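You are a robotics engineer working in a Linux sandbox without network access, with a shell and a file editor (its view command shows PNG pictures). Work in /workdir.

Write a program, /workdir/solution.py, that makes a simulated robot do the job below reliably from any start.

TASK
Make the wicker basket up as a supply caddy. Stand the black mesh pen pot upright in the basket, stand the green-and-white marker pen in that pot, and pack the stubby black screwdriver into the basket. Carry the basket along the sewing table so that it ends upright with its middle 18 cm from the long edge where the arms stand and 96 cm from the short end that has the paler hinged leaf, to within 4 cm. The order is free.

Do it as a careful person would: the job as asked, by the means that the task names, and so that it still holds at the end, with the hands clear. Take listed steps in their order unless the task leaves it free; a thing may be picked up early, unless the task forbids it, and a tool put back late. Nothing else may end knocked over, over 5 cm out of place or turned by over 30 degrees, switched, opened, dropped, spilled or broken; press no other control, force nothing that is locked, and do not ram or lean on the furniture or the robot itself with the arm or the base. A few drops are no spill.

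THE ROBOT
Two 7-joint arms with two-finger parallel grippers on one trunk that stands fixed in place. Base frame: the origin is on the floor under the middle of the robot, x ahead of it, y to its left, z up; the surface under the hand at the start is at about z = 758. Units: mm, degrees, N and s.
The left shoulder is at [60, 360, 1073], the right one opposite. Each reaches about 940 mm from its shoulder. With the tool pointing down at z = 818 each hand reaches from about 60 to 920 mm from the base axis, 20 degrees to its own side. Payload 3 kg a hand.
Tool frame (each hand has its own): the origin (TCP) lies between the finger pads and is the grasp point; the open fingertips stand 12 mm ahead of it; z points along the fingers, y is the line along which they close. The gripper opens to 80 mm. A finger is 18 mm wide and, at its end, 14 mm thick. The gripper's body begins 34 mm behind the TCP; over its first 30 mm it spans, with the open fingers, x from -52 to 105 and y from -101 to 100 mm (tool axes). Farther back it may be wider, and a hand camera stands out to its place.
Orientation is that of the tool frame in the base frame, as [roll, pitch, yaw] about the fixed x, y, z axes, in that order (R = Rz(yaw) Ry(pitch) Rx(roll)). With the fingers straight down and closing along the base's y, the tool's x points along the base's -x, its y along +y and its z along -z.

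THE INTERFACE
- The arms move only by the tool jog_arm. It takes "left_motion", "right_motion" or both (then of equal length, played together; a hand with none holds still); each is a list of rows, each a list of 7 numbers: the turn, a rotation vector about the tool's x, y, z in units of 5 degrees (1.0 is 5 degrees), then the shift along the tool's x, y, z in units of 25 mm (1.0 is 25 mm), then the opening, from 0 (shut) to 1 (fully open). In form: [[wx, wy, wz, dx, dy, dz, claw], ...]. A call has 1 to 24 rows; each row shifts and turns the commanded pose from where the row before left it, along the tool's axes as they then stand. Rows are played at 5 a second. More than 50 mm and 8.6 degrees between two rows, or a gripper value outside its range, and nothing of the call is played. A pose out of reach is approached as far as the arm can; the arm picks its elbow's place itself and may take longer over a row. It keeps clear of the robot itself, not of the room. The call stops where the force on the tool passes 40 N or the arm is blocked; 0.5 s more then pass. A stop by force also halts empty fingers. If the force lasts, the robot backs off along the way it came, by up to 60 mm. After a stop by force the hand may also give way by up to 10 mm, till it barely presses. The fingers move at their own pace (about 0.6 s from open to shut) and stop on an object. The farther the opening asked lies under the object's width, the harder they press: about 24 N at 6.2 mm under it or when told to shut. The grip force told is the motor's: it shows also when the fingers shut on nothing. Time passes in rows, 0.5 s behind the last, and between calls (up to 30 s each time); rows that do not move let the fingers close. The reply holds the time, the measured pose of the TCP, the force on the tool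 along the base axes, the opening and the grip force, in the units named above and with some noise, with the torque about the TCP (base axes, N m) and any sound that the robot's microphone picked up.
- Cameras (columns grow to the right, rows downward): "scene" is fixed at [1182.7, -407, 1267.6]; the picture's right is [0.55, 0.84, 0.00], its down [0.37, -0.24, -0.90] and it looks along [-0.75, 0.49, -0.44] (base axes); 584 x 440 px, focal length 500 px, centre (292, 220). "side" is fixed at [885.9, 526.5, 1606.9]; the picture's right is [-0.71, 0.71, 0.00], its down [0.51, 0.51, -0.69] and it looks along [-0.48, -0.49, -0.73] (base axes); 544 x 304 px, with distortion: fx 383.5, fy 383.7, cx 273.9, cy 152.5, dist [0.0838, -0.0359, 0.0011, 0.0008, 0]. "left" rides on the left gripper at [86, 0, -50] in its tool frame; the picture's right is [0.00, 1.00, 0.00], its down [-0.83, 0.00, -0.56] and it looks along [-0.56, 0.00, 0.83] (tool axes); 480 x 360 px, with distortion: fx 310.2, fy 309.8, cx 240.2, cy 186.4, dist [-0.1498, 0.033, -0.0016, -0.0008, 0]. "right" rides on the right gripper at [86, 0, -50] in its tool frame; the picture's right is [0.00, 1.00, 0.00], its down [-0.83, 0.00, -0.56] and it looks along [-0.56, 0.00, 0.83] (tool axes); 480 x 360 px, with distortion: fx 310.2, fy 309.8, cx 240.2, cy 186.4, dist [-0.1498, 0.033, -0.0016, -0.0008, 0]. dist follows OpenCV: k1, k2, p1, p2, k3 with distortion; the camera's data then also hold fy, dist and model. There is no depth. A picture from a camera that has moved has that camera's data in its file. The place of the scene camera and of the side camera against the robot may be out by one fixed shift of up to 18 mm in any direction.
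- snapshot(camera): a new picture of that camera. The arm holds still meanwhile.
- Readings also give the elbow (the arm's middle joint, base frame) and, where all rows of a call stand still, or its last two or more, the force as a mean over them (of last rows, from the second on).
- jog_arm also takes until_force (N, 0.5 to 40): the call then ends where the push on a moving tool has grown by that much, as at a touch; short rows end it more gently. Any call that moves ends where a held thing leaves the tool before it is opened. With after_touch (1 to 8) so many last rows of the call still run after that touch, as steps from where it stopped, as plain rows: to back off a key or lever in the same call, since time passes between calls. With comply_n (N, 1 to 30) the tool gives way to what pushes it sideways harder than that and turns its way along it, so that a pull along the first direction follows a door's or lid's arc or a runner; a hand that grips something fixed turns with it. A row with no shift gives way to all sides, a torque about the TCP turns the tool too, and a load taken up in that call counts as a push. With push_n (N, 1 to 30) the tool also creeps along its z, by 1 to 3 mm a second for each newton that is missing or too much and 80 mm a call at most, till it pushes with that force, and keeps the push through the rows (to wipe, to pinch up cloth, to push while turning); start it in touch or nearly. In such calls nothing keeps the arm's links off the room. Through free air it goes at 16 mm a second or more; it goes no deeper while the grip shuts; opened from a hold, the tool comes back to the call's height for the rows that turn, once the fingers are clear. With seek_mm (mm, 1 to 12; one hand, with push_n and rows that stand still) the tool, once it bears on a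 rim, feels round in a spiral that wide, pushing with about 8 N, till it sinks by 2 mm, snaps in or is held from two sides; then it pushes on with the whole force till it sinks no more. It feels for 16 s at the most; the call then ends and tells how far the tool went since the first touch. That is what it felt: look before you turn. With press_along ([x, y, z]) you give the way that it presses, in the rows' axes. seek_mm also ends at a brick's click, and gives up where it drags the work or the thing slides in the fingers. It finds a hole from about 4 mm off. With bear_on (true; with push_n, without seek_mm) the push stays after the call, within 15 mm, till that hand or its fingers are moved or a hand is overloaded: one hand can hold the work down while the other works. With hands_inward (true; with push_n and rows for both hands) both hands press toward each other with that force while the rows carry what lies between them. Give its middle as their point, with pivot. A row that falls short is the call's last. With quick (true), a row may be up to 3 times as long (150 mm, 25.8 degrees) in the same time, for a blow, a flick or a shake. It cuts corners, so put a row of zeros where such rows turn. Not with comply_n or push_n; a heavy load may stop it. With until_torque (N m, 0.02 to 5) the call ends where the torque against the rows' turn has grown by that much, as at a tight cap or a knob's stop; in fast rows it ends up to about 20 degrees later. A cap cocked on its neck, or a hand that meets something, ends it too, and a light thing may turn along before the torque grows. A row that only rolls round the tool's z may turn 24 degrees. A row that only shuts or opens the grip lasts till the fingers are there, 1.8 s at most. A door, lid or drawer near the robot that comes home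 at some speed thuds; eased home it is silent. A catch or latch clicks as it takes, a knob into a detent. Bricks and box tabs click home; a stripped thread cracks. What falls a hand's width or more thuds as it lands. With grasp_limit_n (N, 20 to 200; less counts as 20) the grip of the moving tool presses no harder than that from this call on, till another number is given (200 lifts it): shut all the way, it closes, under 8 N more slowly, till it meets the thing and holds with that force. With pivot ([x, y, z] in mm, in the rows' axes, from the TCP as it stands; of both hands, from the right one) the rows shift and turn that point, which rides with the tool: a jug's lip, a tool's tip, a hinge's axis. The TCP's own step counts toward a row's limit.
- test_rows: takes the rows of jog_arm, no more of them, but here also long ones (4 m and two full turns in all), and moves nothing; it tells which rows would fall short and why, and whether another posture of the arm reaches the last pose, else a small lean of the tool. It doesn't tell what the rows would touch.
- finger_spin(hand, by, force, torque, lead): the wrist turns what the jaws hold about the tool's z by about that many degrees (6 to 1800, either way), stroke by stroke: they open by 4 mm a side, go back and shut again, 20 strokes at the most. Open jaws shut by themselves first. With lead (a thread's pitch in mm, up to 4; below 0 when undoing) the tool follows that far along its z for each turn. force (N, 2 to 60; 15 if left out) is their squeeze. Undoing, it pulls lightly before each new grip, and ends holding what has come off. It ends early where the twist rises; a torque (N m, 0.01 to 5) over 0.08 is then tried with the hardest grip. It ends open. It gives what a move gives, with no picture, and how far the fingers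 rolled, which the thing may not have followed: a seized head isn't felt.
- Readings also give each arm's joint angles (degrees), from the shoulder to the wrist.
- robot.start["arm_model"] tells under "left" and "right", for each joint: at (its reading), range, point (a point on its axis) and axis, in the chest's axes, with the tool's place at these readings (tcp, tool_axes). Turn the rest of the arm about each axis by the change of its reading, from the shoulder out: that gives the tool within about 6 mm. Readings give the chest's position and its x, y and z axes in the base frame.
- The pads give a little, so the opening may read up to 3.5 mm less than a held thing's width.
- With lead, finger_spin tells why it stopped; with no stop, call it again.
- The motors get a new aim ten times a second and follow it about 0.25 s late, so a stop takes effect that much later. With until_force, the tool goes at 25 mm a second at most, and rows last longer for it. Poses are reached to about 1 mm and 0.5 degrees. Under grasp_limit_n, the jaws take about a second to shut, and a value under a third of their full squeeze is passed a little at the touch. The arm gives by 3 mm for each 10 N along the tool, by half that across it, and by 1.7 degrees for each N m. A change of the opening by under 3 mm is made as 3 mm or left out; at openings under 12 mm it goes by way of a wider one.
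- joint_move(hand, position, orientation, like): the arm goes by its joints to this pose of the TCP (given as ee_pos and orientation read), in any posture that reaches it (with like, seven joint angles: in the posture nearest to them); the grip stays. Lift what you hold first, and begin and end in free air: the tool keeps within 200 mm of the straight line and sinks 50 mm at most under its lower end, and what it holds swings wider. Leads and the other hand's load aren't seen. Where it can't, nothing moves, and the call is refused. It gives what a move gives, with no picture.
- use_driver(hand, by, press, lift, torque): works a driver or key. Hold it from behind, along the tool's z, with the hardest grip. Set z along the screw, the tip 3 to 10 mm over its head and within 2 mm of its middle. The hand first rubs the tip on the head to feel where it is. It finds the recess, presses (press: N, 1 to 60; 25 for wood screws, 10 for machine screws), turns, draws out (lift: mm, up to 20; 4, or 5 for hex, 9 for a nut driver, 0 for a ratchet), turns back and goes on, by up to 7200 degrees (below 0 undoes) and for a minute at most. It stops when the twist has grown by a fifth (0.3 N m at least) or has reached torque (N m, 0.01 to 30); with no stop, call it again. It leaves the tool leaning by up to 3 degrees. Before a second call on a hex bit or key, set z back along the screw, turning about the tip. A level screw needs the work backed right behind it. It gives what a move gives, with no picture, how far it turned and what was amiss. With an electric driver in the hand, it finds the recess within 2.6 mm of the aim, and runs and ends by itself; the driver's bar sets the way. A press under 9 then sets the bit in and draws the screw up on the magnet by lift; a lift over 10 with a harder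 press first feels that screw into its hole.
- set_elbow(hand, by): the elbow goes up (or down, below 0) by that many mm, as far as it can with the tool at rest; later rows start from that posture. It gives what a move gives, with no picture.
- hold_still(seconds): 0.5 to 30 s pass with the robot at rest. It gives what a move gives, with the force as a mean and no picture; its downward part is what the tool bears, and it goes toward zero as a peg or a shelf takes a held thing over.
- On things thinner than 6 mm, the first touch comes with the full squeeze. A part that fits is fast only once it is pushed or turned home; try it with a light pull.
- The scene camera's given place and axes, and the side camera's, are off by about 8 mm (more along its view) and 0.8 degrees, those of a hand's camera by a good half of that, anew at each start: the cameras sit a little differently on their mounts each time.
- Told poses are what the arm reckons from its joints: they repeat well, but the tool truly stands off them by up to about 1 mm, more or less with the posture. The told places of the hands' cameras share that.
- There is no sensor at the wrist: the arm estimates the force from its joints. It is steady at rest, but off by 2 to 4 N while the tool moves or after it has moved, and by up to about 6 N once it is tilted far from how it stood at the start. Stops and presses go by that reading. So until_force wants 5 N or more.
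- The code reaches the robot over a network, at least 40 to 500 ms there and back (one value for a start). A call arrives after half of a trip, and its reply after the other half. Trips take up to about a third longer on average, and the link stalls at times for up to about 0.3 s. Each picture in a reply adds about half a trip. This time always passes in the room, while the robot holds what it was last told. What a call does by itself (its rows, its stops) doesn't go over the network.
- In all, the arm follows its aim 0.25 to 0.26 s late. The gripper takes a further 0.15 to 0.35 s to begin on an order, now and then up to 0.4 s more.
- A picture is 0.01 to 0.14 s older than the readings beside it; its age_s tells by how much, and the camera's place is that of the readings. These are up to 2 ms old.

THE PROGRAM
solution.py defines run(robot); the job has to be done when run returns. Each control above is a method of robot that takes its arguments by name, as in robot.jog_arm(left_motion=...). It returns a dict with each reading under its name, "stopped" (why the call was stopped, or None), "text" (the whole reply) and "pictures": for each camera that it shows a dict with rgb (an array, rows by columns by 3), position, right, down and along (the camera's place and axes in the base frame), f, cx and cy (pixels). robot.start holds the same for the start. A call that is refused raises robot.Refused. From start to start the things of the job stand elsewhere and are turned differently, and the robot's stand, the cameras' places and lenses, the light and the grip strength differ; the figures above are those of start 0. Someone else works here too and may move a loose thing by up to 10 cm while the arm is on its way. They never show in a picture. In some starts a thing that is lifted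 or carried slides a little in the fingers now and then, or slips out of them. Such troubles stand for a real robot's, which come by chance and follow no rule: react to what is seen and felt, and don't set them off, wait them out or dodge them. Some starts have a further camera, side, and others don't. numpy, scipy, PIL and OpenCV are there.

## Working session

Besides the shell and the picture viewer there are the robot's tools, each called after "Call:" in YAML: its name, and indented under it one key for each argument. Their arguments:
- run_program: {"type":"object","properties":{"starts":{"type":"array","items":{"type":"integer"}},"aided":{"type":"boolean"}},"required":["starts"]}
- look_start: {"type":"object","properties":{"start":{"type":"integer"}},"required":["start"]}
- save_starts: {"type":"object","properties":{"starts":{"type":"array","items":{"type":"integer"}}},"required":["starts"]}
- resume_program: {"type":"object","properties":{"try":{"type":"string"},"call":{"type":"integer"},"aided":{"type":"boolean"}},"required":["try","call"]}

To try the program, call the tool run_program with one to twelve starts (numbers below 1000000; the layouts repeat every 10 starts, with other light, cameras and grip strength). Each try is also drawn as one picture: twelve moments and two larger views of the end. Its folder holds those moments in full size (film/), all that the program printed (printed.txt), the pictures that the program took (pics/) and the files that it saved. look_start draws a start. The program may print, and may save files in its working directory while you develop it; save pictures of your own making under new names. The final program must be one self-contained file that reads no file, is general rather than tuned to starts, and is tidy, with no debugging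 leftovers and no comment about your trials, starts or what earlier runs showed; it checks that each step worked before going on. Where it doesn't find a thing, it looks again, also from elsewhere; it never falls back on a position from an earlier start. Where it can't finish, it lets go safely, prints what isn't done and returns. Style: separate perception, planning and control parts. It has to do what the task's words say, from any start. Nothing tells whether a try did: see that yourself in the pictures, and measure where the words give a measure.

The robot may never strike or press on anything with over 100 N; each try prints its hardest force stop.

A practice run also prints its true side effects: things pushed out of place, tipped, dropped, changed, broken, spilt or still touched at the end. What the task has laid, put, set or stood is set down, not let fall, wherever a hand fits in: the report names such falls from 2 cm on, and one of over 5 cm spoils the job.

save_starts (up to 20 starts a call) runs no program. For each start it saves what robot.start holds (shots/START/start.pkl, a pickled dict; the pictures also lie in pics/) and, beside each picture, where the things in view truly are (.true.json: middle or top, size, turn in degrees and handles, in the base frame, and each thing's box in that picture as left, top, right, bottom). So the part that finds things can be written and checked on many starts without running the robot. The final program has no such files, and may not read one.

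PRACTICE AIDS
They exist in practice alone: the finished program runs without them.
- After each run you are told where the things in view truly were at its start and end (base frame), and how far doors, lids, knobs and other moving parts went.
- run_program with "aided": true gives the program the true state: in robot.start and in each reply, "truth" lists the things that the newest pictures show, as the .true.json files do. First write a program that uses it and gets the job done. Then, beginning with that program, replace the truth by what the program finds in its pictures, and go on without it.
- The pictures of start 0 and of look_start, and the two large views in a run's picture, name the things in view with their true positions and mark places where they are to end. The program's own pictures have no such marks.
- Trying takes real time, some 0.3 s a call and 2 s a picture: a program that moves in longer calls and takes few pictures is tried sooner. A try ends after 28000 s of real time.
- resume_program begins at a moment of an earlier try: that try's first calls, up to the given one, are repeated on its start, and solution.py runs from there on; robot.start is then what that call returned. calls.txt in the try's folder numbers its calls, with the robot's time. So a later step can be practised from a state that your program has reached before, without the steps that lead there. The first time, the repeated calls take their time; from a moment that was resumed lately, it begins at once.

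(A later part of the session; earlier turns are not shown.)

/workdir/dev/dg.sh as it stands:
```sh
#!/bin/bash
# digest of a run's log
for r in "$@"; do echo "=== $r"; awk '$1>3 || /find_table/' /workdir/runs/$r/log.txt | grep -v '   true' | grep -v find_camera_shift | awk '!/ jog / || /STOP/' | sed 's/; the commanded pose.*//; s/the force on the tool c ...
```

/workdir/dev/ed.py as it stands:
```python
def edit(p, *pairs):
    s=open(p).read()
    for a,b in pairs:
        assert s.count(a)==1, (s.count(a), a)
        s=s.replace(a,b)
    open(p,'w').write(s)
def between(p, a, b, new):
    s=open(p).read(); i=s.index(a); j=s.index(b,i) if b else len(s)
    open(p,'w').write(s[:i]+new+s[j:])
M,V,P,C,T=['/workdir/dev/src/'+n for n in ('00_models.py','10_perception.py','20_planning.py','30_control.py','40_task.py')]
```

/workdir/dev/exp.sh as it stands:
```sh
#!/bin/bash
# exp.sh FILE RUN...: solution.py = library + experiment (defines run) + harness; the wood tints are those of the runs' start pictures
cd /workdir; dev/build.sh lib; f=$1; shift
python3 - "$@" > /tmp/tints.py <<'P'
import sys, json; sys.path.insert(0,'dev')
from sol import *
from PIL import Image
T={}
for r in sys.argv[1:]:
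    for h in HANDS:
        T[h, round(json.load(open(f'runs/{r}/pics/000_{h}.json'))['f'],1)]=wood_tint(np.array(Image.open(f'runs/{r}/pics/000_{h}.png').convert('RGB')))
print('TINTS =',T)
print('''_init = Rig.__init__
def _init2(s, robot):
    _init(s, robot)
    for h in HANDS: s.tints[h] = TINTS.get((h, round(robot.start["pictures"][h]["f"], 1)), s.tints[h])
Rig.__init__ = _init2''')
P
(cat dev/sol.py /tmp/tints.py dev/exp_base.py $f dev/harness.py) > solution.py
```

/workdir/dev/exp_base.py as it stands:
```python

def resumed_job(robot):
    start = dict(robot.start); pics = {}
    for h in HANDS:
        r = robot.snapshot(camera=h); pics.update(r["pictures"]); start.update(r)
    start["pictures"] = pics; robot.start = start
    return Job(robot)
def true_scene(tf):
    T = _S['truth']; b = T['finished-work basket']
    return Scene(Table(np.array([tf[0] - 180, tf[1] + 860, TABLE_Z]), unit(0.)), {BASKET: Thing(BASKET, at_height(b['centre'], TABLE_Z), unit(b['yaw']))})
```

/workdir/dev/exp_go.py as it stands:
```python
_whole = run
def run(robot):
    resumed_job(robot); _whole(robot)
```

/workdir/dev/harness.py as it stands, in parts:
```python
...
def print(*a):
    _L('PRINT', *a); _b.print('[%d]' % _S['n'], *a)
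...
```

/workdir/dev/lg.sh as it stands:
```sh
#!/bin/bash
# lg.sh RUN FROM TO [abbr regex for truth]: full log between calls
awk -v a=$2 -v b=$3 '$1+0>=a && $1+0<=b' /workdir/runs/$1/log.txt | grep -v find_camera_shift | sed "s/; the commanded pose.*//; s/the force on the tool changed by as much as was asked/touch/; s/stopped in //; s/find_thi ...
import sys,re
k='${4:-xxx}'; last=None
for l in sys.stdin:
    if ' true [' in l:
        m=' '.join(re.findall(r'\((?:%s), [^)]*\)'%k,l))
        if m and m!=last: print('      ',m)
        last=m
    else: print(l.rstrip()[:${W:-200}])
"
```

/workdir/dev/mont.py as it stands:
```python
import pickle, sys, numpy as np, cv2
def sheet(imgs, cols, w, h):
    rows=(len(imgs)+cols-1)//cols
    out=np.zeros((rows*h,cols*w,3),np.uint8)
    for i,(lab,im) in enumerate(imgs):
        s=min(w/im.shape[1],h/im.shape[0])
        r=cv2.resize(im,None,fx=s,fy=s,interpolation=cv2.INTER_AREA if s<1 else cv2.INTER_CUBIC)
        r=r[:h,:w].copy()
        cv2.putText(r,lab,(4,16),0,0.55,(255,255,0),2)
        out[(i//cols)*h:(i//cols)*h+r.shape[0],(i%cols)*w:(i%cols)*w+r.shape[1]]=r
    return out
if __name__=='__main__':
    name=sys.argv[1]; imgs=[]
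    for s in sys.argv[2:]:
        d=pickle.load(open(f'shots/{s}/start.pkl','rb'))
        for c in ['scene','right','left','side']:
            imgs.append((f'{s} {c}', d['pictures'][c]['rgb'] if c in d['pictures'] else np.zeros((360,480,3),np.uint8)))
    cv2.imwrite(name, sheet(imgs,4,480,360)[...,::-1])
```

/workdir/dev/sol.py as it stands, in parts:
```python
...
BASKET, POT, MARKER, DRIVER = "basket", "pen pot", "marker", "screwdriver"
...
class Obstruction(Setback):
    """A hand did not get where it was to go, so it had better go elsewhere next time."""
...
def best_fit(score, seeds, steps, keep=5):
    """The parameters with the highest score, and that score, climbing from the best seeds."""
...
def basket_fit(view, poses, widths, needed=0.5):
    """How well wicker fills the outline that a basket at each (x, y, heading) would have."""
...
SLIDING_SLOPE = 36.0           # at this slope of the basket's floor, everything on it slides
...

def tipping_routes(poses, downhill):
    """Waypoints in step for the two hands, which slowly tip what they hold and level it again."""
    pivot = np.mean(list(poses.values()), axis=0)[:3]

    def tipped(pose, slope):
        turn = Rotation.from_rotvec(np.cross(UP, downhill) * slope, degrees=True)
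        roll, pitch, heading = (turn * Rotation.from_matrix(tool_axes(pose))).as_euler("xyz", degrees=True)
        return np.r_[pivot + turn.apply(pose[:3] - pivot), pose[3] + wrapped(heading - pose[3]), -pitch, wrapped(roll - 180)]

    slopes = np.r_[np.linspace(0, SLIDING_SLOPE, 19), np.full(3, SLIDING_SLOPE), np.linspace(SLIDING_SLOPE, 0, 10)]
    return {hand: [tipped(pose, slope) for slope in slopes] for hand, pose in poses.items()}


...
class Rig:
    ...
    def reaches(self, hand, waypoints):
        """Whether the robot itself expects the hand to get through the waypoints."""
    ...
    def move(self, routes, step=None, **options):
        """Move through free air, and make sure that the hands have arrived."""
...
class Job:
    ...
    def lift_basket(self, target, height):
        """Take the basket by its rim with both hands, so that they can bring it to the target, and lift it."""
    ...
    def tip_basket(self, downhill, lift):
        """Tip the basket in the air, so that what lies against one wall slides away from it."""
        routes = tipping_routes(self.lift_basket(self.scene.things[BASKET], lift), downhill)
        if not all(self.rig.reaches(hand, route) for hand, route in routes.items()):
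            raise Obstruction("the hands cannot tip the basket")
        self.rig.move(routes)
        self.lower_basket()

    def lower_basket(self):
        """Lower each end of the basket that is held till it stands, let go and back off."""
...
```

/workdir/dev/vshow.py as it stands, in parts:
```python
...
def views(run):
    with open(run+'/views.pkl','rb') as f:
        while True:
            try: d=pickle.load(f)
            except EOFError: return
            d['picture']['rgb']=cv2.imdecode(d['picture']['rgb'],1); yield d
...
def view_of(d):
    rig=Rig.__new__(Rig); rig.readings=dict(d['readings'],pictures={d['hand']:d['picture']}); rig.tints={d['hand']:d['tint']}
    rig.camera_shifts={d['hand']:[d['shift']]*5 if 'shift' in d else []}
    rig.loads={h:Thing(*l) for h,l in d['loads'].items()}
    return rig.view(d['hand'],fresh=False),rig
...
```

View /workdir/runs/032_start20/film.png

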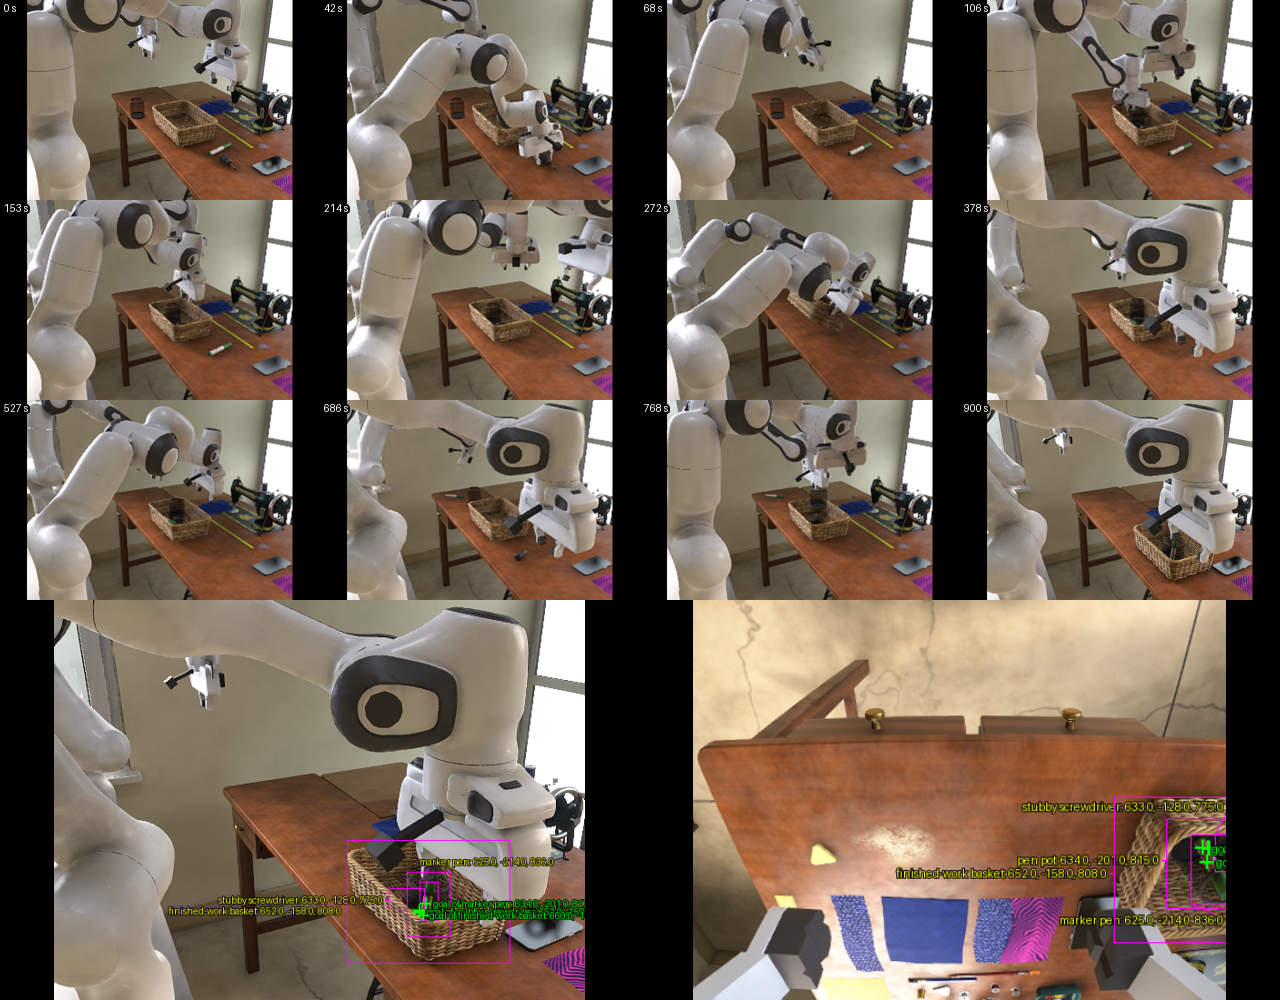

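```bash
cd /workdir/dev; cat > /tmp/e.py <<'EOF'
from ed import *
edit(P,
('def tipping_routes(poses, downhill):\n    """Waypoints in step for the two hands, which slowly tip what they hold and level it again."""',
 'def tipping_routes(poses, downhill, steepest):\n    """Waypoints in step for the two hands, which slowly tip what they hold and level it again."""'),
('np.r_[np.linspace(0, SLIDING_SLOPE, 19), np.full(3, SLIDING_SLOPE), np.linspace(SLIDING_SLOPE, 0, 10)]',
 'steepest * np.r_[np.linspace(0, 1, 19), np.ones(3), np.linspace(1, 0, 10)]'),
)
edit(T,
('''        routes = tipping_routes(self.lift_basket(self.scene.things[BASKET], lift), downhill)
        if not all(self.rig.reaches(hand, route) for hand, route in routes.items()):
            raise Obstruction("the hands cannot tip the basket")
        self.rig.move(routes)
        self.lower_basket()
''','''        poses = self.lift_basket(self.scene.things[BASKET], lift)
        for slope in np.arange(SLIDING_SLOPE, SLIDING_SLOPE / 2, -4):
            routes = tipping_routes(poses, downhill, slope)
            if all(self.rig.reaches(hand, route) for hand, route in routes.items()):
                self.rig.move(routes)
                return self.lower_basket()
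        raise Obstruction("the hands cannot tip the basket")
'''))
EOF
PYTHONPATH=. python3 /tmp/e.py; cd ..; W=170 dev/dg.sh 033_start25 | grep  '>> \(tip\|pick\|put_\|bring\|carry\)\|PRINT'; dev/exp.sh dev/exp_go.py 018_start36
```

```text
 21 243.0 >> bring_within_reach marker
 21 243.0 >> tip_basket [-1. 0. 0.] 
 46 291.1 >> bring_within_reach marker
 46 291.1 >> pick_up screwdriver 
 57 317.2 >> put_down left
 67 335.5 >> bring_within_reach marker
 67 335.5 >> pick_up marker 
 77 354.1 >> put_down left
 87 372.5 >> put_in screwdriver 
 90 382.6 >> pick_up screwdriver 
113 420.8 >> put_in marker 
115 425.9 >> pick_up marker 
141 471.6 >> carry [ 653.9 -210.3 758. ]
166 526.1 PRINT Done: the caddy is made up and stands at its place.
```

Call:
resume_program:
  try: "018_start36"
  call: 119
  aided: true

```text
start 36: the program ran to its end; ended at 608 s after 184 calls; force stops 0; side effects: none; picture: runs/034_start36/film.png
truly, at the start (base frame, mm): pen pot middle [540.0, 419.0, 807.0], turned -180.0 degrees; basket top [610.0, 100.0, 766.0], turned -90.0 degrees; marker pen middle [509.0, -167.0, 767.0], turned 36.0 degrees; stubby screwdriver middle [627.0, -431.0, 774.0], turned 105.0 degrees; finished-work basket middle [610.0, 100.0, 808.0], turned -90.0 degrees; table front top [610.0, -60.0, 758.0], turned -90.0 degrees; mobile phone middle [785.0, -315.0, 762.0], turned -86.0 degrees
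truly, at the end (base frame, mm): pen pot middle [604.0, -220.0, 815.0], turned -165.0 degrees; basket top [605.0, -163.0, 766.0], turned -90.0 degrees; marker pen middle [597.0, -239.0, 836.0], turned 78.0 degrees; stubby screwdriver middle [582.0, -137.0, 782.0], turned 180.0 degrees; finished-work basket middle [605.0, -163.0, 808.0], turned -90.0 degrees
truly, parts that move: foot pressure screw turns from -180 (shut) to 180 (open) degrees: 0 at the start, 0 to 0 on the way, 0 at the end; thread take-up lever slides from -35 (shut) to 12 (open) mm: -0 at the start, -0 to -0 on the way, -0 at the end; winder spindle turns from 0 (shut) to 360 (open) degrees: 0 at the start, 0 to 0 on the way, 0 at the end; needle bar slides from -3 (shut) to 29 (open) mm: 7.7 at the start, 7.7 to 7.7 on the way, 7.7 at the end; stitch length lever turns from 30 (shut) to -28 (open) degrees: 22 at the start, 22 to 22 on the way, 22 at the end; bobbin winder lever turns from 0 (shut) to 50 (open) degrees: 0 at the start, 0 to 0 on the way, 0 at the end; hand wheel turns from 0 (shut) to 360 (open) degrees: -0 at the start, -0 to -0 on the way, -0 at the end; hand crank turns from 0 (shut) to 360 (open) degrees: -0 at the start, -0 to -0 on the way, -0 at the end
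[42] Setback: the marker has been moved.
[184] Done: the caddy is made up and stands at its place.
```

```bash
cd /workdir; W=170 dev/dg.sh 034_start36 | grep  '>> \(tip\|pick\|put_\|bring\|carry\)\|PRINT'; dev/exp.sh dev/exp_go.py 018_start37
```

```text
 8 269.6 >> bring_within_reach marker
 8 269.6 >> tip_basket [0. 1. 0.] 
 36 331.0 >> bring_within_reach marker
 36 331.0 >> pick_up marker 
 42 342.5 PRINT Setback: the marker has been moved.
 43 344.8 >> bring_within_reach marker
 43 344.8 >> pick_up marker 
 53 363.2 >> put_down left
 63 382.2 >> bring_within_reach screwdriver
 63 382.2 >> pick_up pen pot 
 73 398.4 >> put_down left
 84 419.3 >> put_in screwdriver 
 86 423.8 >> pick_up screwdriver 
109 466.1 >> put_in pen pot 
109 466.1 >> pick_up pen pot 
133 507.5 >> put_in marker 
133 507.5 >> pick_up marker 
160 557.7 >> carry [ 604.3 -162.3 758. ]
184 607.6 PRINT Done: the caddy is made up and stands at its place.
```

Call:
resume_program:
  try: "018_start37"
  call: 73
  aided: true

```text
start 37: the program ran to its end; ended at 811 s after 322 calls; force stops 0; side effects: pen pot was dropped, not set down; pen pot was let fall 11 cm into its place; picture: runs/035_start37/film.png
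truly, at the start (base frame, mm): pen pot middle [539.0, 602.0, 807.0], turned -72.0 degrees; basket top [590.0, 130.0, 766.0], turned -98.0 degrees; marker pen middle [625.0, -351.0, 767.0], turned 145.0 degrees; stubby screwdriver middle [620.0, -179.0, 774.0], turned -112.0 degrees; finished-work basket middle [590.0, 130.0, 808.0], turned -98.0 degrees; table front top [610.0, -60.0, 758.0], turned -90.0 degrees; mobile phone middle [785.0, -315.0, 762.0], turned -86.0 degrees
truly, at the end (base frame, mm): pen pot middle [611.0, -95.0, 815.0], turned 45.0 degrees; basket top [609.0, -155.0, 766.0], turned -90.0 degrees; marker pen middle [612.0, -89.0, 831.0], turned 63.0 degrees; stubby screwdriver middle [626.0, -179.0, 782.0], turned -1.0 degrees; finished-work basket middle [609.0, -155.0, 808.0], turned -90.0 degrees
truly, parts that move: foot pressure screw turns from -180 (shut) to 180 (open) degrees: 0 at the start, 0 to 0 on the way, 0 at the end; thread take-up lever slides from -35 (shut) to 12 (open) mm: -0 at the start, -0 to -0 on the way, -0 at the end; winder spindle turns from 0 (shut) to 360 (open) degrees: 0 at the start, 0 to 0 on the way, 0 at the end; needle bar slides from -3 (shut) to 29 (open) mm: 7.7 at the start, 7.7 to 7.7 on the way, 7.7 at the end; stitch length lever turns from 30 (shut) to -28 (open) degrees: 22 at the start, 22 to 22 on the way, 22 at the end; hand wheel turns from 0 (shut) to 360 (open) degrees: -0 at the start, -0 to -0 on the way, -0 at the end; hand crank turns from 0 (shut) to 360 (open) degrees: -0 at the start, -0 to -0 on the way, -0 at the end; bobbin winder lever turns from 0 (shut) to 50 (open) degrees: 0 at the start, 0 to 0 on the way, 0 at the end
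[196] Setback: things do not keep still.
[253] Setback: things do not keep still.
[322] Done: the caddy is made up and stands at its place.
```

```bash
cd /workdir; W=170 dev/dg.sh 035_start37 | grep  '>> \(tip\|pick\|put_\|bring\|carry\)\|PRINT'; dev/exp.sh dev/exp_go.py 018_start39
```

```text
 17 195.4 >> bring_within_reach marker
 17 195.4 >> tip_basket [ 1. -0.1 -0. ] 
 44 257.3 >> bring_within_reach marker
 44 257.3 >> pick_up pen pot 
 54 280.9 >> put_down left
 64 300.9 >> bring_within_reach marker
 64 300.9 >> pick_up screwdriver 
 75 329.1 >> put_down right
 86 351.7 >> bring_within_reach marker
 86 351.7 >> pick_up marker 
 96 373.7 >> put_down left
107 396.5 >> put_in screwdriver 
109 400.7 >> pick_up screwdriver 
133 445.0 >> put_in pen pot 
135 450.1 >> pick_up pen pot 
158 492.3 >> put_in marker 
158 492.3 >> pick_up marker 
196 563.4 PRINT Setback: things do not keep still.
209 577.0 >> put_down left
219 596.9 >> put_in marker 
221 602.6 >> pick_up marker 
253 661.0 PRINT Setback: things do not keep still.
257 669.4 >> put_down left
267 690.0 >> put_in marker 
269 695.3 >> pick_up marker 
298 754.8 >> carry [ 606.9 -153.9 758. ]
322 810.8 PRINT Done: the caddy is made up and stands at its place.
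```

Call:
resume_program:
  try: "018_start39"
  call: 119
  aided: true

```text
start 39: the program ran to its end; ended at 1267 s after 490 calls; force stops 0; side effects: pen pot was dropped, not set down; pen pot was let fall 7 cm into its place; picture: runs/036_start39/film.png
truly, at the start (base frame, mm): pen pot middle [542.0, 422.0, 807.0], turned 113.0 degrees; basket top [623.0, 16.0, 766.0], turned 101.0 degrees; marker pen middle [572.0, -299.0, 767.0], turned -108.0 degrees; stubby screwdriver middle [663.0, -576.0, 774.0], turned -152.0 degrees; finished-work basket middle [623.0, 16.0, 808.0], turned 101.0 degrees; table front top [660.0, -160.0, 758.0], turned -90.0 degrees
truly, at the end (base frame, mm): pen pot middle [674.0, -213.0, 815.0], turned 95.0 degrees; basket top [659.0, -256.0, 766.0], turned 90.0 degrees; marker pen middle [642.0, -325.0, 774.0], turned -75.0 degrees; stubby screwdriver middle [606.0, -352.0, 780.0], turned -52.0 degrees; finished-work basket middle [659.0, -256.0, 808.0], turned 90.0 degrees; table front top [660.0, -160.0, 758.0], turned -90.0 degrees
truly, parts that move: winder spindle turns from 0 (shut) to 360 (open) degrees: 0 at the start, 0 to 0 on the way, 0 at the end; middle table drawer slides from 0 (shut) to 240 (open) mm: 0 at the start, 0 to 0 on the way, 0 at the end; right table drawer slides from 0 (shut) to 240 (open) mm: 0 at the start, 0 to 0 on the way, 0 at the end; stitch length lever turns from 30 (shut) to -28 (open) degrees: 22 at the start, 22 to 22 on the way, 22 at the end; needle bar slides from -3 (shut) to 29 (open) mm: 7.7 at the start, 7.7 to 7.7 on the way, 7.7 at the end; foot pressure screw turns from -180 (shut) to 180 (open) degrees: 0 at the start, 0 to 0 on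 the way, 0 at the end; presser foot slides from 0 (shut) to 10 (open) mm: 1 at the start, 1 to 1 on the way, 1 at the end; slide plate slides from 0 (shut) to 52 (open) mm: 0 at the start, 0 to 0 on the way, 0 at the end
[203] Setback: the basket has left the left hand.
[433] Setback: the marker is not where it was.
[490] Not done: stand the marker in the pot.
```

```bash
cd /workdir; grep -h "STAGE\|CHAOS\|chaos\|PRINT" runs/018_start37/log.txt runs/018_start39/log.txt | cut -c1-160; cat dev/chaos.py; W=190 dev/dg.sh 035_start37 | awk '$1>=165 && $1<=200' 
```

```text
 14  36.5 PRINT Setback: the screwdriver has been moved.
 51 109.2 PRINT CHAOS drop pen pot left row 17 of 20
 53 117.4 PRINT Setback: the pen pot has left the left hand.
 70 147.4 PRINT CHAOS drop marker right row 17 of 26
 72 156.0 PRINT Setback: the marker has left the right hand.
363 699.3 PRINT Not done: stand the marker in the pot.
 45 102.6 PRINT CHAOS drop pen pot left row 13 of 18
 47 109.8 PRINT Setback: the pen pot has left the left hand.
116 257.3 PRINT CHAOS drop marker right row 25 of 30
118 264.7 PRINT Setback: the marker has left the right hand.
136 300.8 PRINT Setback: the pen pot has left the left hand.
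156 340.6 PRINT Setback: the pen pot has left the left hand.
172 369.3 PRINT Setback: the pen pot has left the left hand.
193 409.7 PRINT Setback: the pen pot has left the left hand.
201 423.4 PRINT Setback: no hand fits at the pen pot.
228 483.2 PRINT Not done: stand the pen pot in the basket.
228 483.2 PRINT Not done: stand the marker in the pot.
# ---------------- development only: drop things on purpose to practise the recovery ----------------
import random as _random
_CH = {}
LATE = True
_play = Rig.play
def _play2(s, rows, **o):
    if not _CH:
        rnd = _CH['rnd'] = _random.Random(str(s.robot.start['left_ee_pos']) + str(s.robot.start['pictures']['left']['position']))
        _CH['plan'] = rnd.choice(CHAOS)
        _CH['left'] = list(_CH['plan']); _CH['count'] = {}
    rnd = _CH['rnd']; callers = [_sys._getframe(i).f_code.co_name for i in range(1, 8)]
    for hand in list(rows):
        load = s.loads.get(hand)
        if not load or load.kind not in _CH['left'] or s.asked[hand] != 0: continue
        n = len(rows[hand]); k = None
        if load.kind == BASKET and 'carry' in callers and 'deliver' in callers and n > 8 and 'until_force' not in o:
            k = rnd.randrange(0, n - 2); hand = rnd.choice(HANDS)
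        elif load.kind != BASKET and 'travel' in callers and 'put_in' in callers and 'rest' not in callers and 'pick_up' not in callers and n > 4:
            k = max(n - 2 - rnd.randrange(0, 9), 0) if LATE else rnd.randrange(1, max(n // 2, 2))
        if k is None: continue
        _CH['left'].remove(load.kind)
        cut = {h: [list(r) for r in rows[h][:k + 2]] + [[0.0] * 7] * 4 for h in rows}
        cut[hand] = [list(r) for r in cut[hand]]
        for r in cut[hand][k:k + 3]: r[6] = min((s.opening(hand) + 14) / 80, 1)
        print('CHAOS drop', load.kind, hand, 'row', k, 'of', n)
        _play(s, cut); _play(s, {hand: [[0.0] * 7]})
        return 'the held thing left the tool'
    return _play(s, rows, **o)
Rig.play = _play2
168 512.8 >> rest right
171 524.4 >> watch right
174 529.0 v37 basket score 0.70 at [596.4 136.7 758. ] hd 83 el 0 ERR [5.4 3.7] 1 (tilt 0) 0.1s
174 529.0 v37 pen pot score 0.68 at [603.7 188.9 815. ] hd 0 el 90 ERR [ 2.7 -1.1 0. ] 0 (tilt 0) 0.1s
174 529.0 find_held_marker v37 slope 26 (25) o [39.3 0. 28.7] ([39.5 0. 28.3]) marker score 0.23 at [609.5 211.5 965.6] hd 62 el 82 ERR [-1.5 0.5 0.6] -4 (tilt 83) 0.1s
176 532.0 v38 basket score 0.43 at [456.9 149.5 758. ] hd 87 el 0 ERR [-134.1 16.5] 5 (tilt 0) 0.1s
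179 537.3 >> watch right
182 539.6 v39 basket score 0.77 at [595.9 135. 758. ] hd 82 el 0 ERR [4.9 2. ] -0 (tilt 0) 0.1s
182 539.6 >> rest right
185 548.2 >> watch right
188 552.8 v40 basket score 0.38 at [457.9 148.2 758. ] hd 88 el 0 ERR [-133.1 15.2] 6 (tilt 0) 0.1s
188 552.8 v40 pen pot score 0.69 at [603.8 189.4 815. ] hd 0 el 90 ERR [ 2.8 -0.6 0. ] 0 (tilt 0) 0.1s
188 552.8 find_held_marker v40 slope 26 (25) o [39.2 0. 28.9] ([39.5 0. 28.3]) marker score 0.23 at [616.8 212.6 962.9] hd 61 el 83 ERR [-1.2 -0.4 0.9] -5 (tilt 84) 0.1s
190 555.6 v41 basket score 0.41 at [459.7 151.7 758. ] hd 87 el 0 ERR [-131.3 18.7] 5 (tilt 0) 0.1s
193 561.0 >> watch right
196 563.4 v42 basket score 0.79 at [595.9 135.5 758. ] hd 82 el 0 ERR [4.9 2.5] -0 (tilt 0) 0.1s
196 563.4 PRINT Setback: things do not keep still.
196 563.4 >> review
196 563.4 >> rest left
197 568.9 >> locate basket
197 568.9 >> look_at [595.9 135.5 758. ] 
197 568.9 >> rest left
198 568.9 test right hand would fall short: row 3, 4 (row 3: the arm would meet the other arm; short by 32.0 mm and 8.0 degrees; no clear posture reaches the last pose from here; it does wit
198 568.9 >> rest left
199 568.9 test right hand would fall short: row 4 (row 4: the arm would meet the other arm; short by 26.0 mm and 0.0 degrees; no clear posture reaches the last pose from here; it does with t
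199 568.9 >> rest left
200 568.9 test right hand would fall short: row 4, 5 (row 4: the arm would meet the other arm; short by 33.0 mm and 6.0 degrees; no clear posture reaches the last pose from here; it does wit
200 568.9 >> rest left
```

```bash
cd /workdir; W=150 dev/dg.sh 036_start39 | grep  '>> \(tip\|pick\|put_\|bring\|carry\)\|PRINT\|v[0-9]* marker score 0.[5-9]\|marker score 1' | cut -c1-120 | head -80
```

```text
 5 271.7 v1 marker score 0.80 at [636.5 -51.4 775. ] hd 11 el 0 ERR [4.5 0.6 0. ] 1 (tilt 0) 0.3s
 5 271.7 v4 marker score 1.00 at [634.8 -52.5 775. ] hd 9 el 0 ERR [ 2.8 -0.5 0. ] -1 (tilt 0) 0.2s
 8 284.8 >> bring_within_reach marker
 8 284.8 >> pick_up pen pot 
 19 318.3 >> put_down left
 29 339.6 >> bring_within_reach marker
 29 339.6 >> tip_basket [-0.2 1. 0. ] 
 67 423.1 v18 marker score 0.71 at [595.8 117.8 775. ] hd 39 el 0 ERR [-0.2 0.8 1. ] 2 (tilt 145) 0.2s
 70 427.6 v20 marker score 1.00 at [597.7 115.6 775. ] hd 38 el 0 ERR [ 1.7 -1.4 1. ] 0 (tilt 145) 0.0s
 70 427.6 >> bring_within_reach marker
 70 427.6 >> tip_basket [ 0.2 -1. -0. ] 
125 534.3 v37 marker score 0.70 at [ 639.9 -108.9 775. ] hd 11 el 0 ERR [-5.1 3.1 -1. ] 0 (tilt 33) 0.2s
128 541.7 v39 marker score 0.80 at [ 644.5 -109.8 775. ] hd 10 el 0 ERR [-0.5 2.2 -1. ] -1 (tilt 33) 0.1s
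128 541.7 >> bring_within_reach marker
128 541.7 >> tip_basket [-0.2 1. 0. ] 
182 645.6 v56 marker score 0.87 at [614.5 150.8 775. ] hd 7 el 0 ERR [-0.5 -1.2 1. ] 1 (tilt 162) 0.2s
185 650.1 v58 marker score 1.00 at [614.9 151.2 775. ] hd 8 el 0 ERR [-0.1 -0.8 1. ] 2 (tilt 162) 0.1s
185 650.1 >> bring_within_reach marker
185 650.1 >> tip_basket [ 0.2 -1. -0. ] 
203 692.6 PRINT Setback: the basket has left the left hand.
222 728.9 v67 marker score 0.72 at [635.7 -61.4 775. ] hd 12 el 0 ERR [1.7 1.6 1. ] 1 (tilt 145) 0.2s
225 734.8 v68 marker score 1.00 at [634.3 -62.9 775. ] hd 10 el 0 ERR [0.3 0.1 1. ] -1 (tilt 145) 0.0s
225 734.8 >> bring_within_reach marker
225 734.8 >> tip_basket [-0.2 1. 0. ] 
264 817.4 v78 marker score 1.00 at [620. 107.6 775. ] hd 4 el 0 ERR [-1. 2.6 1. ] -0 (tilt 54) 0.3s
267 822.0 v80 marker score 1.00 at [619.1 107.2 775. ] hd 2 el 0 ERR [-1.9 2.2 1. ] -2 (tilt 54) 0.1s
267 822.0 >> bring_within_reach marker
267 822.0 >> tip_basket [ 0.2 -1. -0. ] 
319 926.0 v95 marker score 1.00 at [ 660.5 -100.1 775. ] hd 12 el 0 ERR [-2.5 1.9 1. ] -0 (tilt 145) 0.2s
322 933.4 v97 marker score 1.00 at [ 663. -101.4 775. ] hd 12 el 0 ERR [0. 0.6 1. ] -0 (tilt 145) 0.1s
322 933.4 >> bring_within_reach marker
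322 933.4 >> tip_basket [-0.2 1. 0. ] 
376 1035.0 v114 marker score 0.95 at [603.3 150.5 775. ] hd 2 el 0 ERR [ 0.3 0.5 -1. ] 2 (tilt 108) 0.2s
379 1039.5 v116 marker score 0.99 at [603.8 150. 775. ] hd 0 el 0 ERR [ 0.8 -0. -1. ] -1 (tilt 108) 0.1s
379 1039.5 >> bring_within_reach marker
379 1039.5 >> tip_basket [ 0.2 -1. -0. ] 
428 1140.3 >> bring_within_reach marker
428 1140.3 >> pick_up marker 
433 1152.0 PRINT Setback: the marker is not where it was.
436 1155.1 v132 marker score 1.00 at [625.2 -43.6 775. ] hd -65 el 0 ERR [1.2 0.4 1. ] 0 (tilt 54) 0.0s
436 1155.1 >> put_in pen pot 
438 1160.8 >> pick_up pen pot 
464 1207.6 >> carry [ 655.8 -255.1 758. ]
489 1262.3 v143 marker score 1.00 at [ 644.3 -326.7 775. ] hd -76 el 0 ERR [ 2.3 -1.7 1. ] -1 (tilt 54) 0.2s
490 1267.2 PRINT Not done: stand the marker in the pot.
```

```bash
cd /workdir; dev/lg.sh 036_start39 196 208 'bas' | cut -c1-200; cat dev/vshow.py | head -30; python3 dev/vshow.py 035_start37:37,38,39,40
```

```text
196 675.0 jog left 12 uf [591.6, 176.1, 840.5] [-171.8, 0.2, -169.7] F [-1.3, -0.1, 2.1] o 44.1 q7 21.7
196 675.0 jog right 12 uf [647.6, -127.2, 840.3] [172.3, 0.0, -169.6] F [-0.6, 3.4, 0.6] o 44.1 q7 5.6
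       (bas, [622. 25. 808.], 101.0, 0)
197 677.5 jog left 1 [591.3, 174.8, 840.8] [-171.7, 0.1, -169.5] F [0.5, -3.3, -1.0] o 7.8 q7 21.9
197 677.5 jog right 1 [647.3, -125.6, 840.4] [171.6, 0.2, -169.4] F [-0.7, 4.0, 0.8] o 7.8 q7 4.8
198 681.8 jog left 17 [591.0, 176.7, 938.2] [-172.0, 0.1, -169.6] F [0.5, 4.3, -0.8] o 7.5 q7 22.2
198 681.8 jog right 17 [647.0, -128.2, 938.3] [172.9, 0.3, -169.5] F [1.2, -2.8, -3.7] o 8.7 q7 6.7
       (bas, [623. 20. 893.], 100.0, 5)
201 688.4 jog left 24 [596.1, 154.4, 1019.4] [156.3, -0.2, -169.6] F [1.3, 0.7, 3.3] o 7.5 q7 46.2
201 688.4 jog right 24 [643.6, -104.1, 854.2] [140.3, 0.3, -169.9] F [1.3, 1.3, -5.0] o 8.7 q7 -26.8
       (bas, [619. 45. 895.], 100.0, 27)
202 691.0 jog left 8 [591.2, 177.2, 936.9] [-172.0, 0.1, -169.7] F [-0.4, 2.0, 1.8] o 7.5 q7 22.1
202 691.0 jog right 8 [647.7, -127.6, 937.2] [172.5, 0.3, -169.5] F [1.0, 0.2, -5.3] o 8.7 q7 6.2
       (bas, [623. 20. 891.], 100.0, 5)
203 692.6 jog left 24 uf [591.4, 176.7, 928.1] [-172.2, 0.1, -169.7] F [1.5, -0.5, 3.2] o 0.0 q7 22.3 STOP row 4 (left hand): the held thing left the tool
203 692.6 jog right 24 uf [647.9, -128.0, 929.0] [172.2, 0.4, -169.5] F [0.7, 2.8, -3.6] o 10.4 q7 5.8 STOP row 4 (left hand): the held thing left the tool
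       (bas, [625. 16. 871.], 100.0, 10)
203 692.6 PRINT Setback: the basket has left the left hand.
204 698.4 jog right 24 uf [647.5, -127.1, 868.9] [171.9, 0.4, -169.6] F [0.1, 1.8, -2.9] o 9.0 q7 5.1
       (bas, [624. 21. 822.], 100.0, 5)
205 702.0 jog right 15 uf [648.9, -126.7, 842.0] [171.5, 0.4, -169.6] F [1.3, 1.1, -3.4] o 7.8 q7 4.5 STOP row 13 (right hand): touch
       (bas, [624. 24. 808.], 100.0, 0)
206 703.6 jog right 1 [648.9, -126.5, 842.2] [172.0, 0.6, -169.6] F [0.7, 1.1, -1.6] o 39.7 q7 5.0
207 706.3 jog right 9 uf [648.6, -126.6, 887.5] [172.0, 0.6, -169.6] F [0.5, 2.9, -3.1] o 39.7 q7 5.4
208 707.7 jog right 3 [649.0, -125.9, 987.2] [172.1, 0.4, -169.6] F [0.0, 0.4, 0.1] o 39.7 q7 6.5
import sys, pickle
sys.path.insert(0,'/workdir/dev')
from sol import *
from mont import sheet
def views(run):
    with open(run+'/views.pkl','rb') as f:
        while True:
            try: d=pickle.load(f)
            except EOFError: return
            d['picture']['rgb']=cv2.imdecode(d['picture']['rgb'],1); yield d
class _R: pass
def view_of(d):
    rig=Rig.__new__(Rig); rig.readings=dict(d['readings'],pictures={d['hand']:d['picture']}); rig.tints={d['hand']:d['tint']}
    rig.camera_shifts={d['hand']:[d['shift']]*5 if 'shift' in d else []}
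    rig.loads={h:Thing(*l) for h,l in d['loads'].items()}
    return rig.view(d['hand'],fresh=False),rig
NAMES={BASKET:'finished-work basket',POT:'pen pot',MARKER:'marker pen',DRIVER:'stubby screwdriver'}
if __name__=='__main__':
    out=[]
    for a in sys.argv[1:]:
        run,ids=a.split(':'); ids=[int(i) for i in ids.split(',')] if ids else None
        import glob; run=glob.glob('/workdir/runs/'+run)[0]
        for d in views(run):
            if ids is None or d['id'] in ids:
                v,_=view_of(d); im=d['picture']['rgb'].copy(); m=np.isnan(v.maps['wood']); im[m]=im[m]*0.7+[60,0,0]
                out.append((f"{run.split('start')[-1]} v{d['id']} c{d['call']} {d['hand']} {d['caller']}",im[...,::-1]))
    cv2.imwrite('/workdir/dev/m.png',sheet(out,4 if len(out)>6 else 3,480,360))
```

View /workdir/dev/m.png

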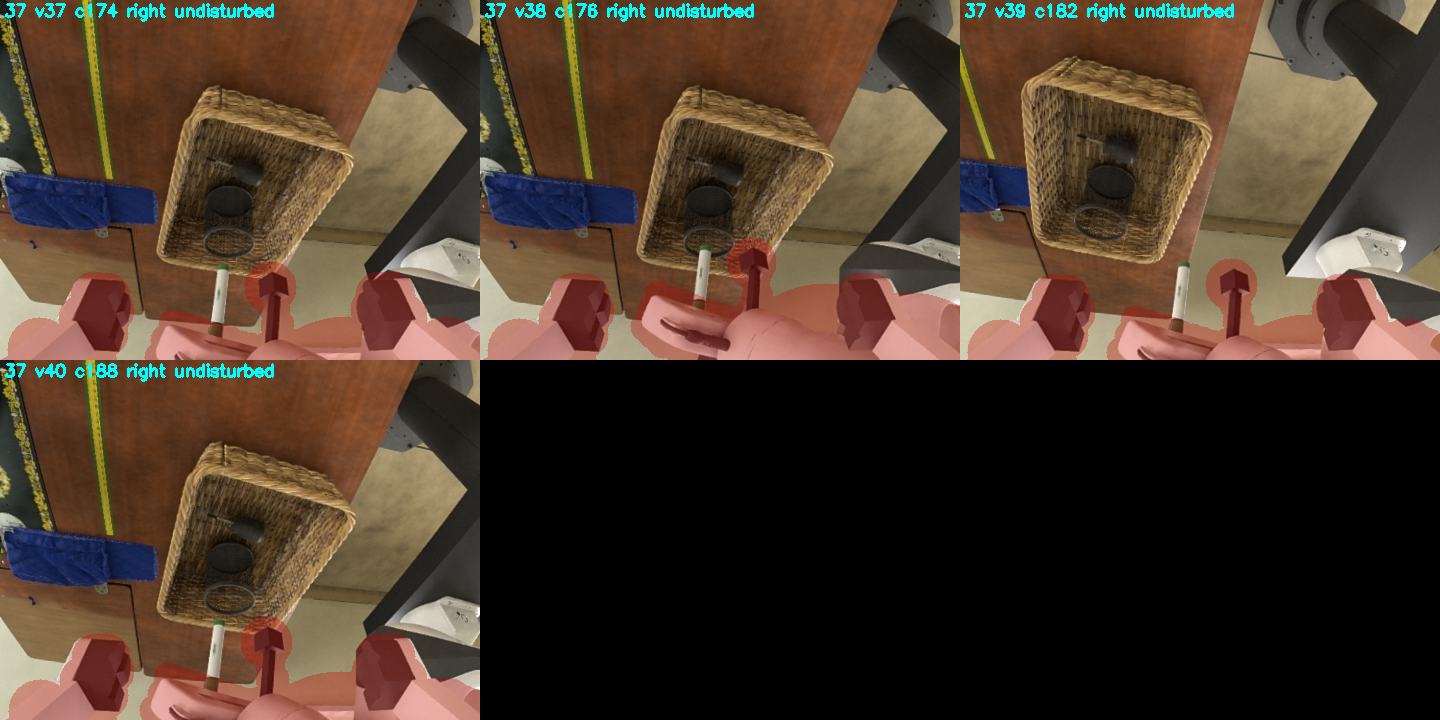

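```bash
cd /workdir; cat dev/t_views.py | head -50; cat > /tmp/b.py <<'EOF'
import sys; sys.path.insert(0,'/workdir/dev')
from vshow import *
np.set_printoptions(precision=2,suppress=True)
for d in views('runs/035_start37'):
    if d['id'] in (37,38,40):
        v,_=view_of(d)
        P=np.array([[596,136,83.],[457,149,87.]])
        print(d['id'],'rough',basket_fit(v,P,(10,24)),'fine',basket_fit(v,P,(2.5,5,9)))
        for p in P: print('  ',best_fit(lambda q:basket_fit(v,q,(10,24)),p[None],[10,10,4]))
EOF
python3 /tmp/b.py
```

```text
import sys, glob
sys.path.insert(0,'/workdir/dev')
from vshow import *
from t_draw import draw
np.set_printoptions(precision=1,suppress=True,linewidth=160)
def table_of(T):
    t=T["table front"]["top"]; return Table(np.array([t[0]-180,t[1]+860,758.]),unit(0.))
def true_things(T):
    k={}
    b=T['finished-work basket']; k[BASKET]=Thing(BASKET,at_height(b['centre'],TABLE_Z),unit(b['yaw']))
    if 'pen pot' in T: k[POT]=Thing(POT,np.array(T['pen pot']['centre'])-UP*49,UP)
    if 'marker pen' in T: k[MARKER]=Thing(MARKER,np.array(T['marker pen']['centre']),unit(T['marker pen']['yaw']))
    if 'stubby screwdriver' in T: k[DRIVER]=Thing(DRIVER,np.array(T['stubby screwdriver']['handles'][0]),unit(T['stubby screwdriver']['yaw']))
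    return k
if __name__=='__main__':
    kind={'b':BASKET,'p':POT,'m':MARKER,'d':DRIVER}[sys.argv[1]]; maps=sys.argv[2].split(',') if sys.argv[2]!='-' else []; out=[]
    for a in sys.argv[3:]:
        run,ids=a.split(':'); ids=[int(i) for i in ids.split(',')] if ids else None; run=glob.glob('/workdir/runs/'+run)[0]
        for d in views(run):
            if ids and d['id'] not in ids: continue
            v,rig=view_of(d); k=true_things(d['truth']); f=find_near(v,kind,k[kind].origin,130,table_of(d["truth"]),k); e=f.origin-k[kind].origin
            print(run[-8:],d['id'],d['caller'],'%.2f'%f.score,e,'along %.1f'%(e@k[kind].axis),'hd %.0f'%wrapped(heading_of(f.axis)-heading_of(k[kind].axis)))
            im=d['picture']['rgb'].copy(); draw(im,v,f); out.append((f"{run.split('start')[-1]} v{d['id']}",im[...,::-1]))
            for m in maps: out.append((m,np.repeat((np.nan_to_num(v.maps[m],nan=0.3)*255).astype(np.uint8)[...,None],3,2)))
    cv2.imwrite('/workdir/dev/m.png',sheet(out,4,480,360))
37 rough [0.57 0.56] fine [0.69 0.38]
   (array([596.  , 134.75,  81.5 ]), 0.594149416143244)
   (array([457.  , 145.25,  90.5 ]), 0.5837803116763931)
38 rough [0.59 0.61] fine [0.66 0.43]
   (array([594.75, 138.5 ,  79.5 ]), 0.6215054581804973)
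   (array([457.  , 152.75,  88.5 ]), 0.6445426458044897)
40 rough [0.56 0.58] fine [0.68 0.37]
   (array([596.  , 134.75,  82.  ]), 0.579275042511696)
   (array([459.5 , 152.75,  88.5 ]), 0.5980181012834821)
```

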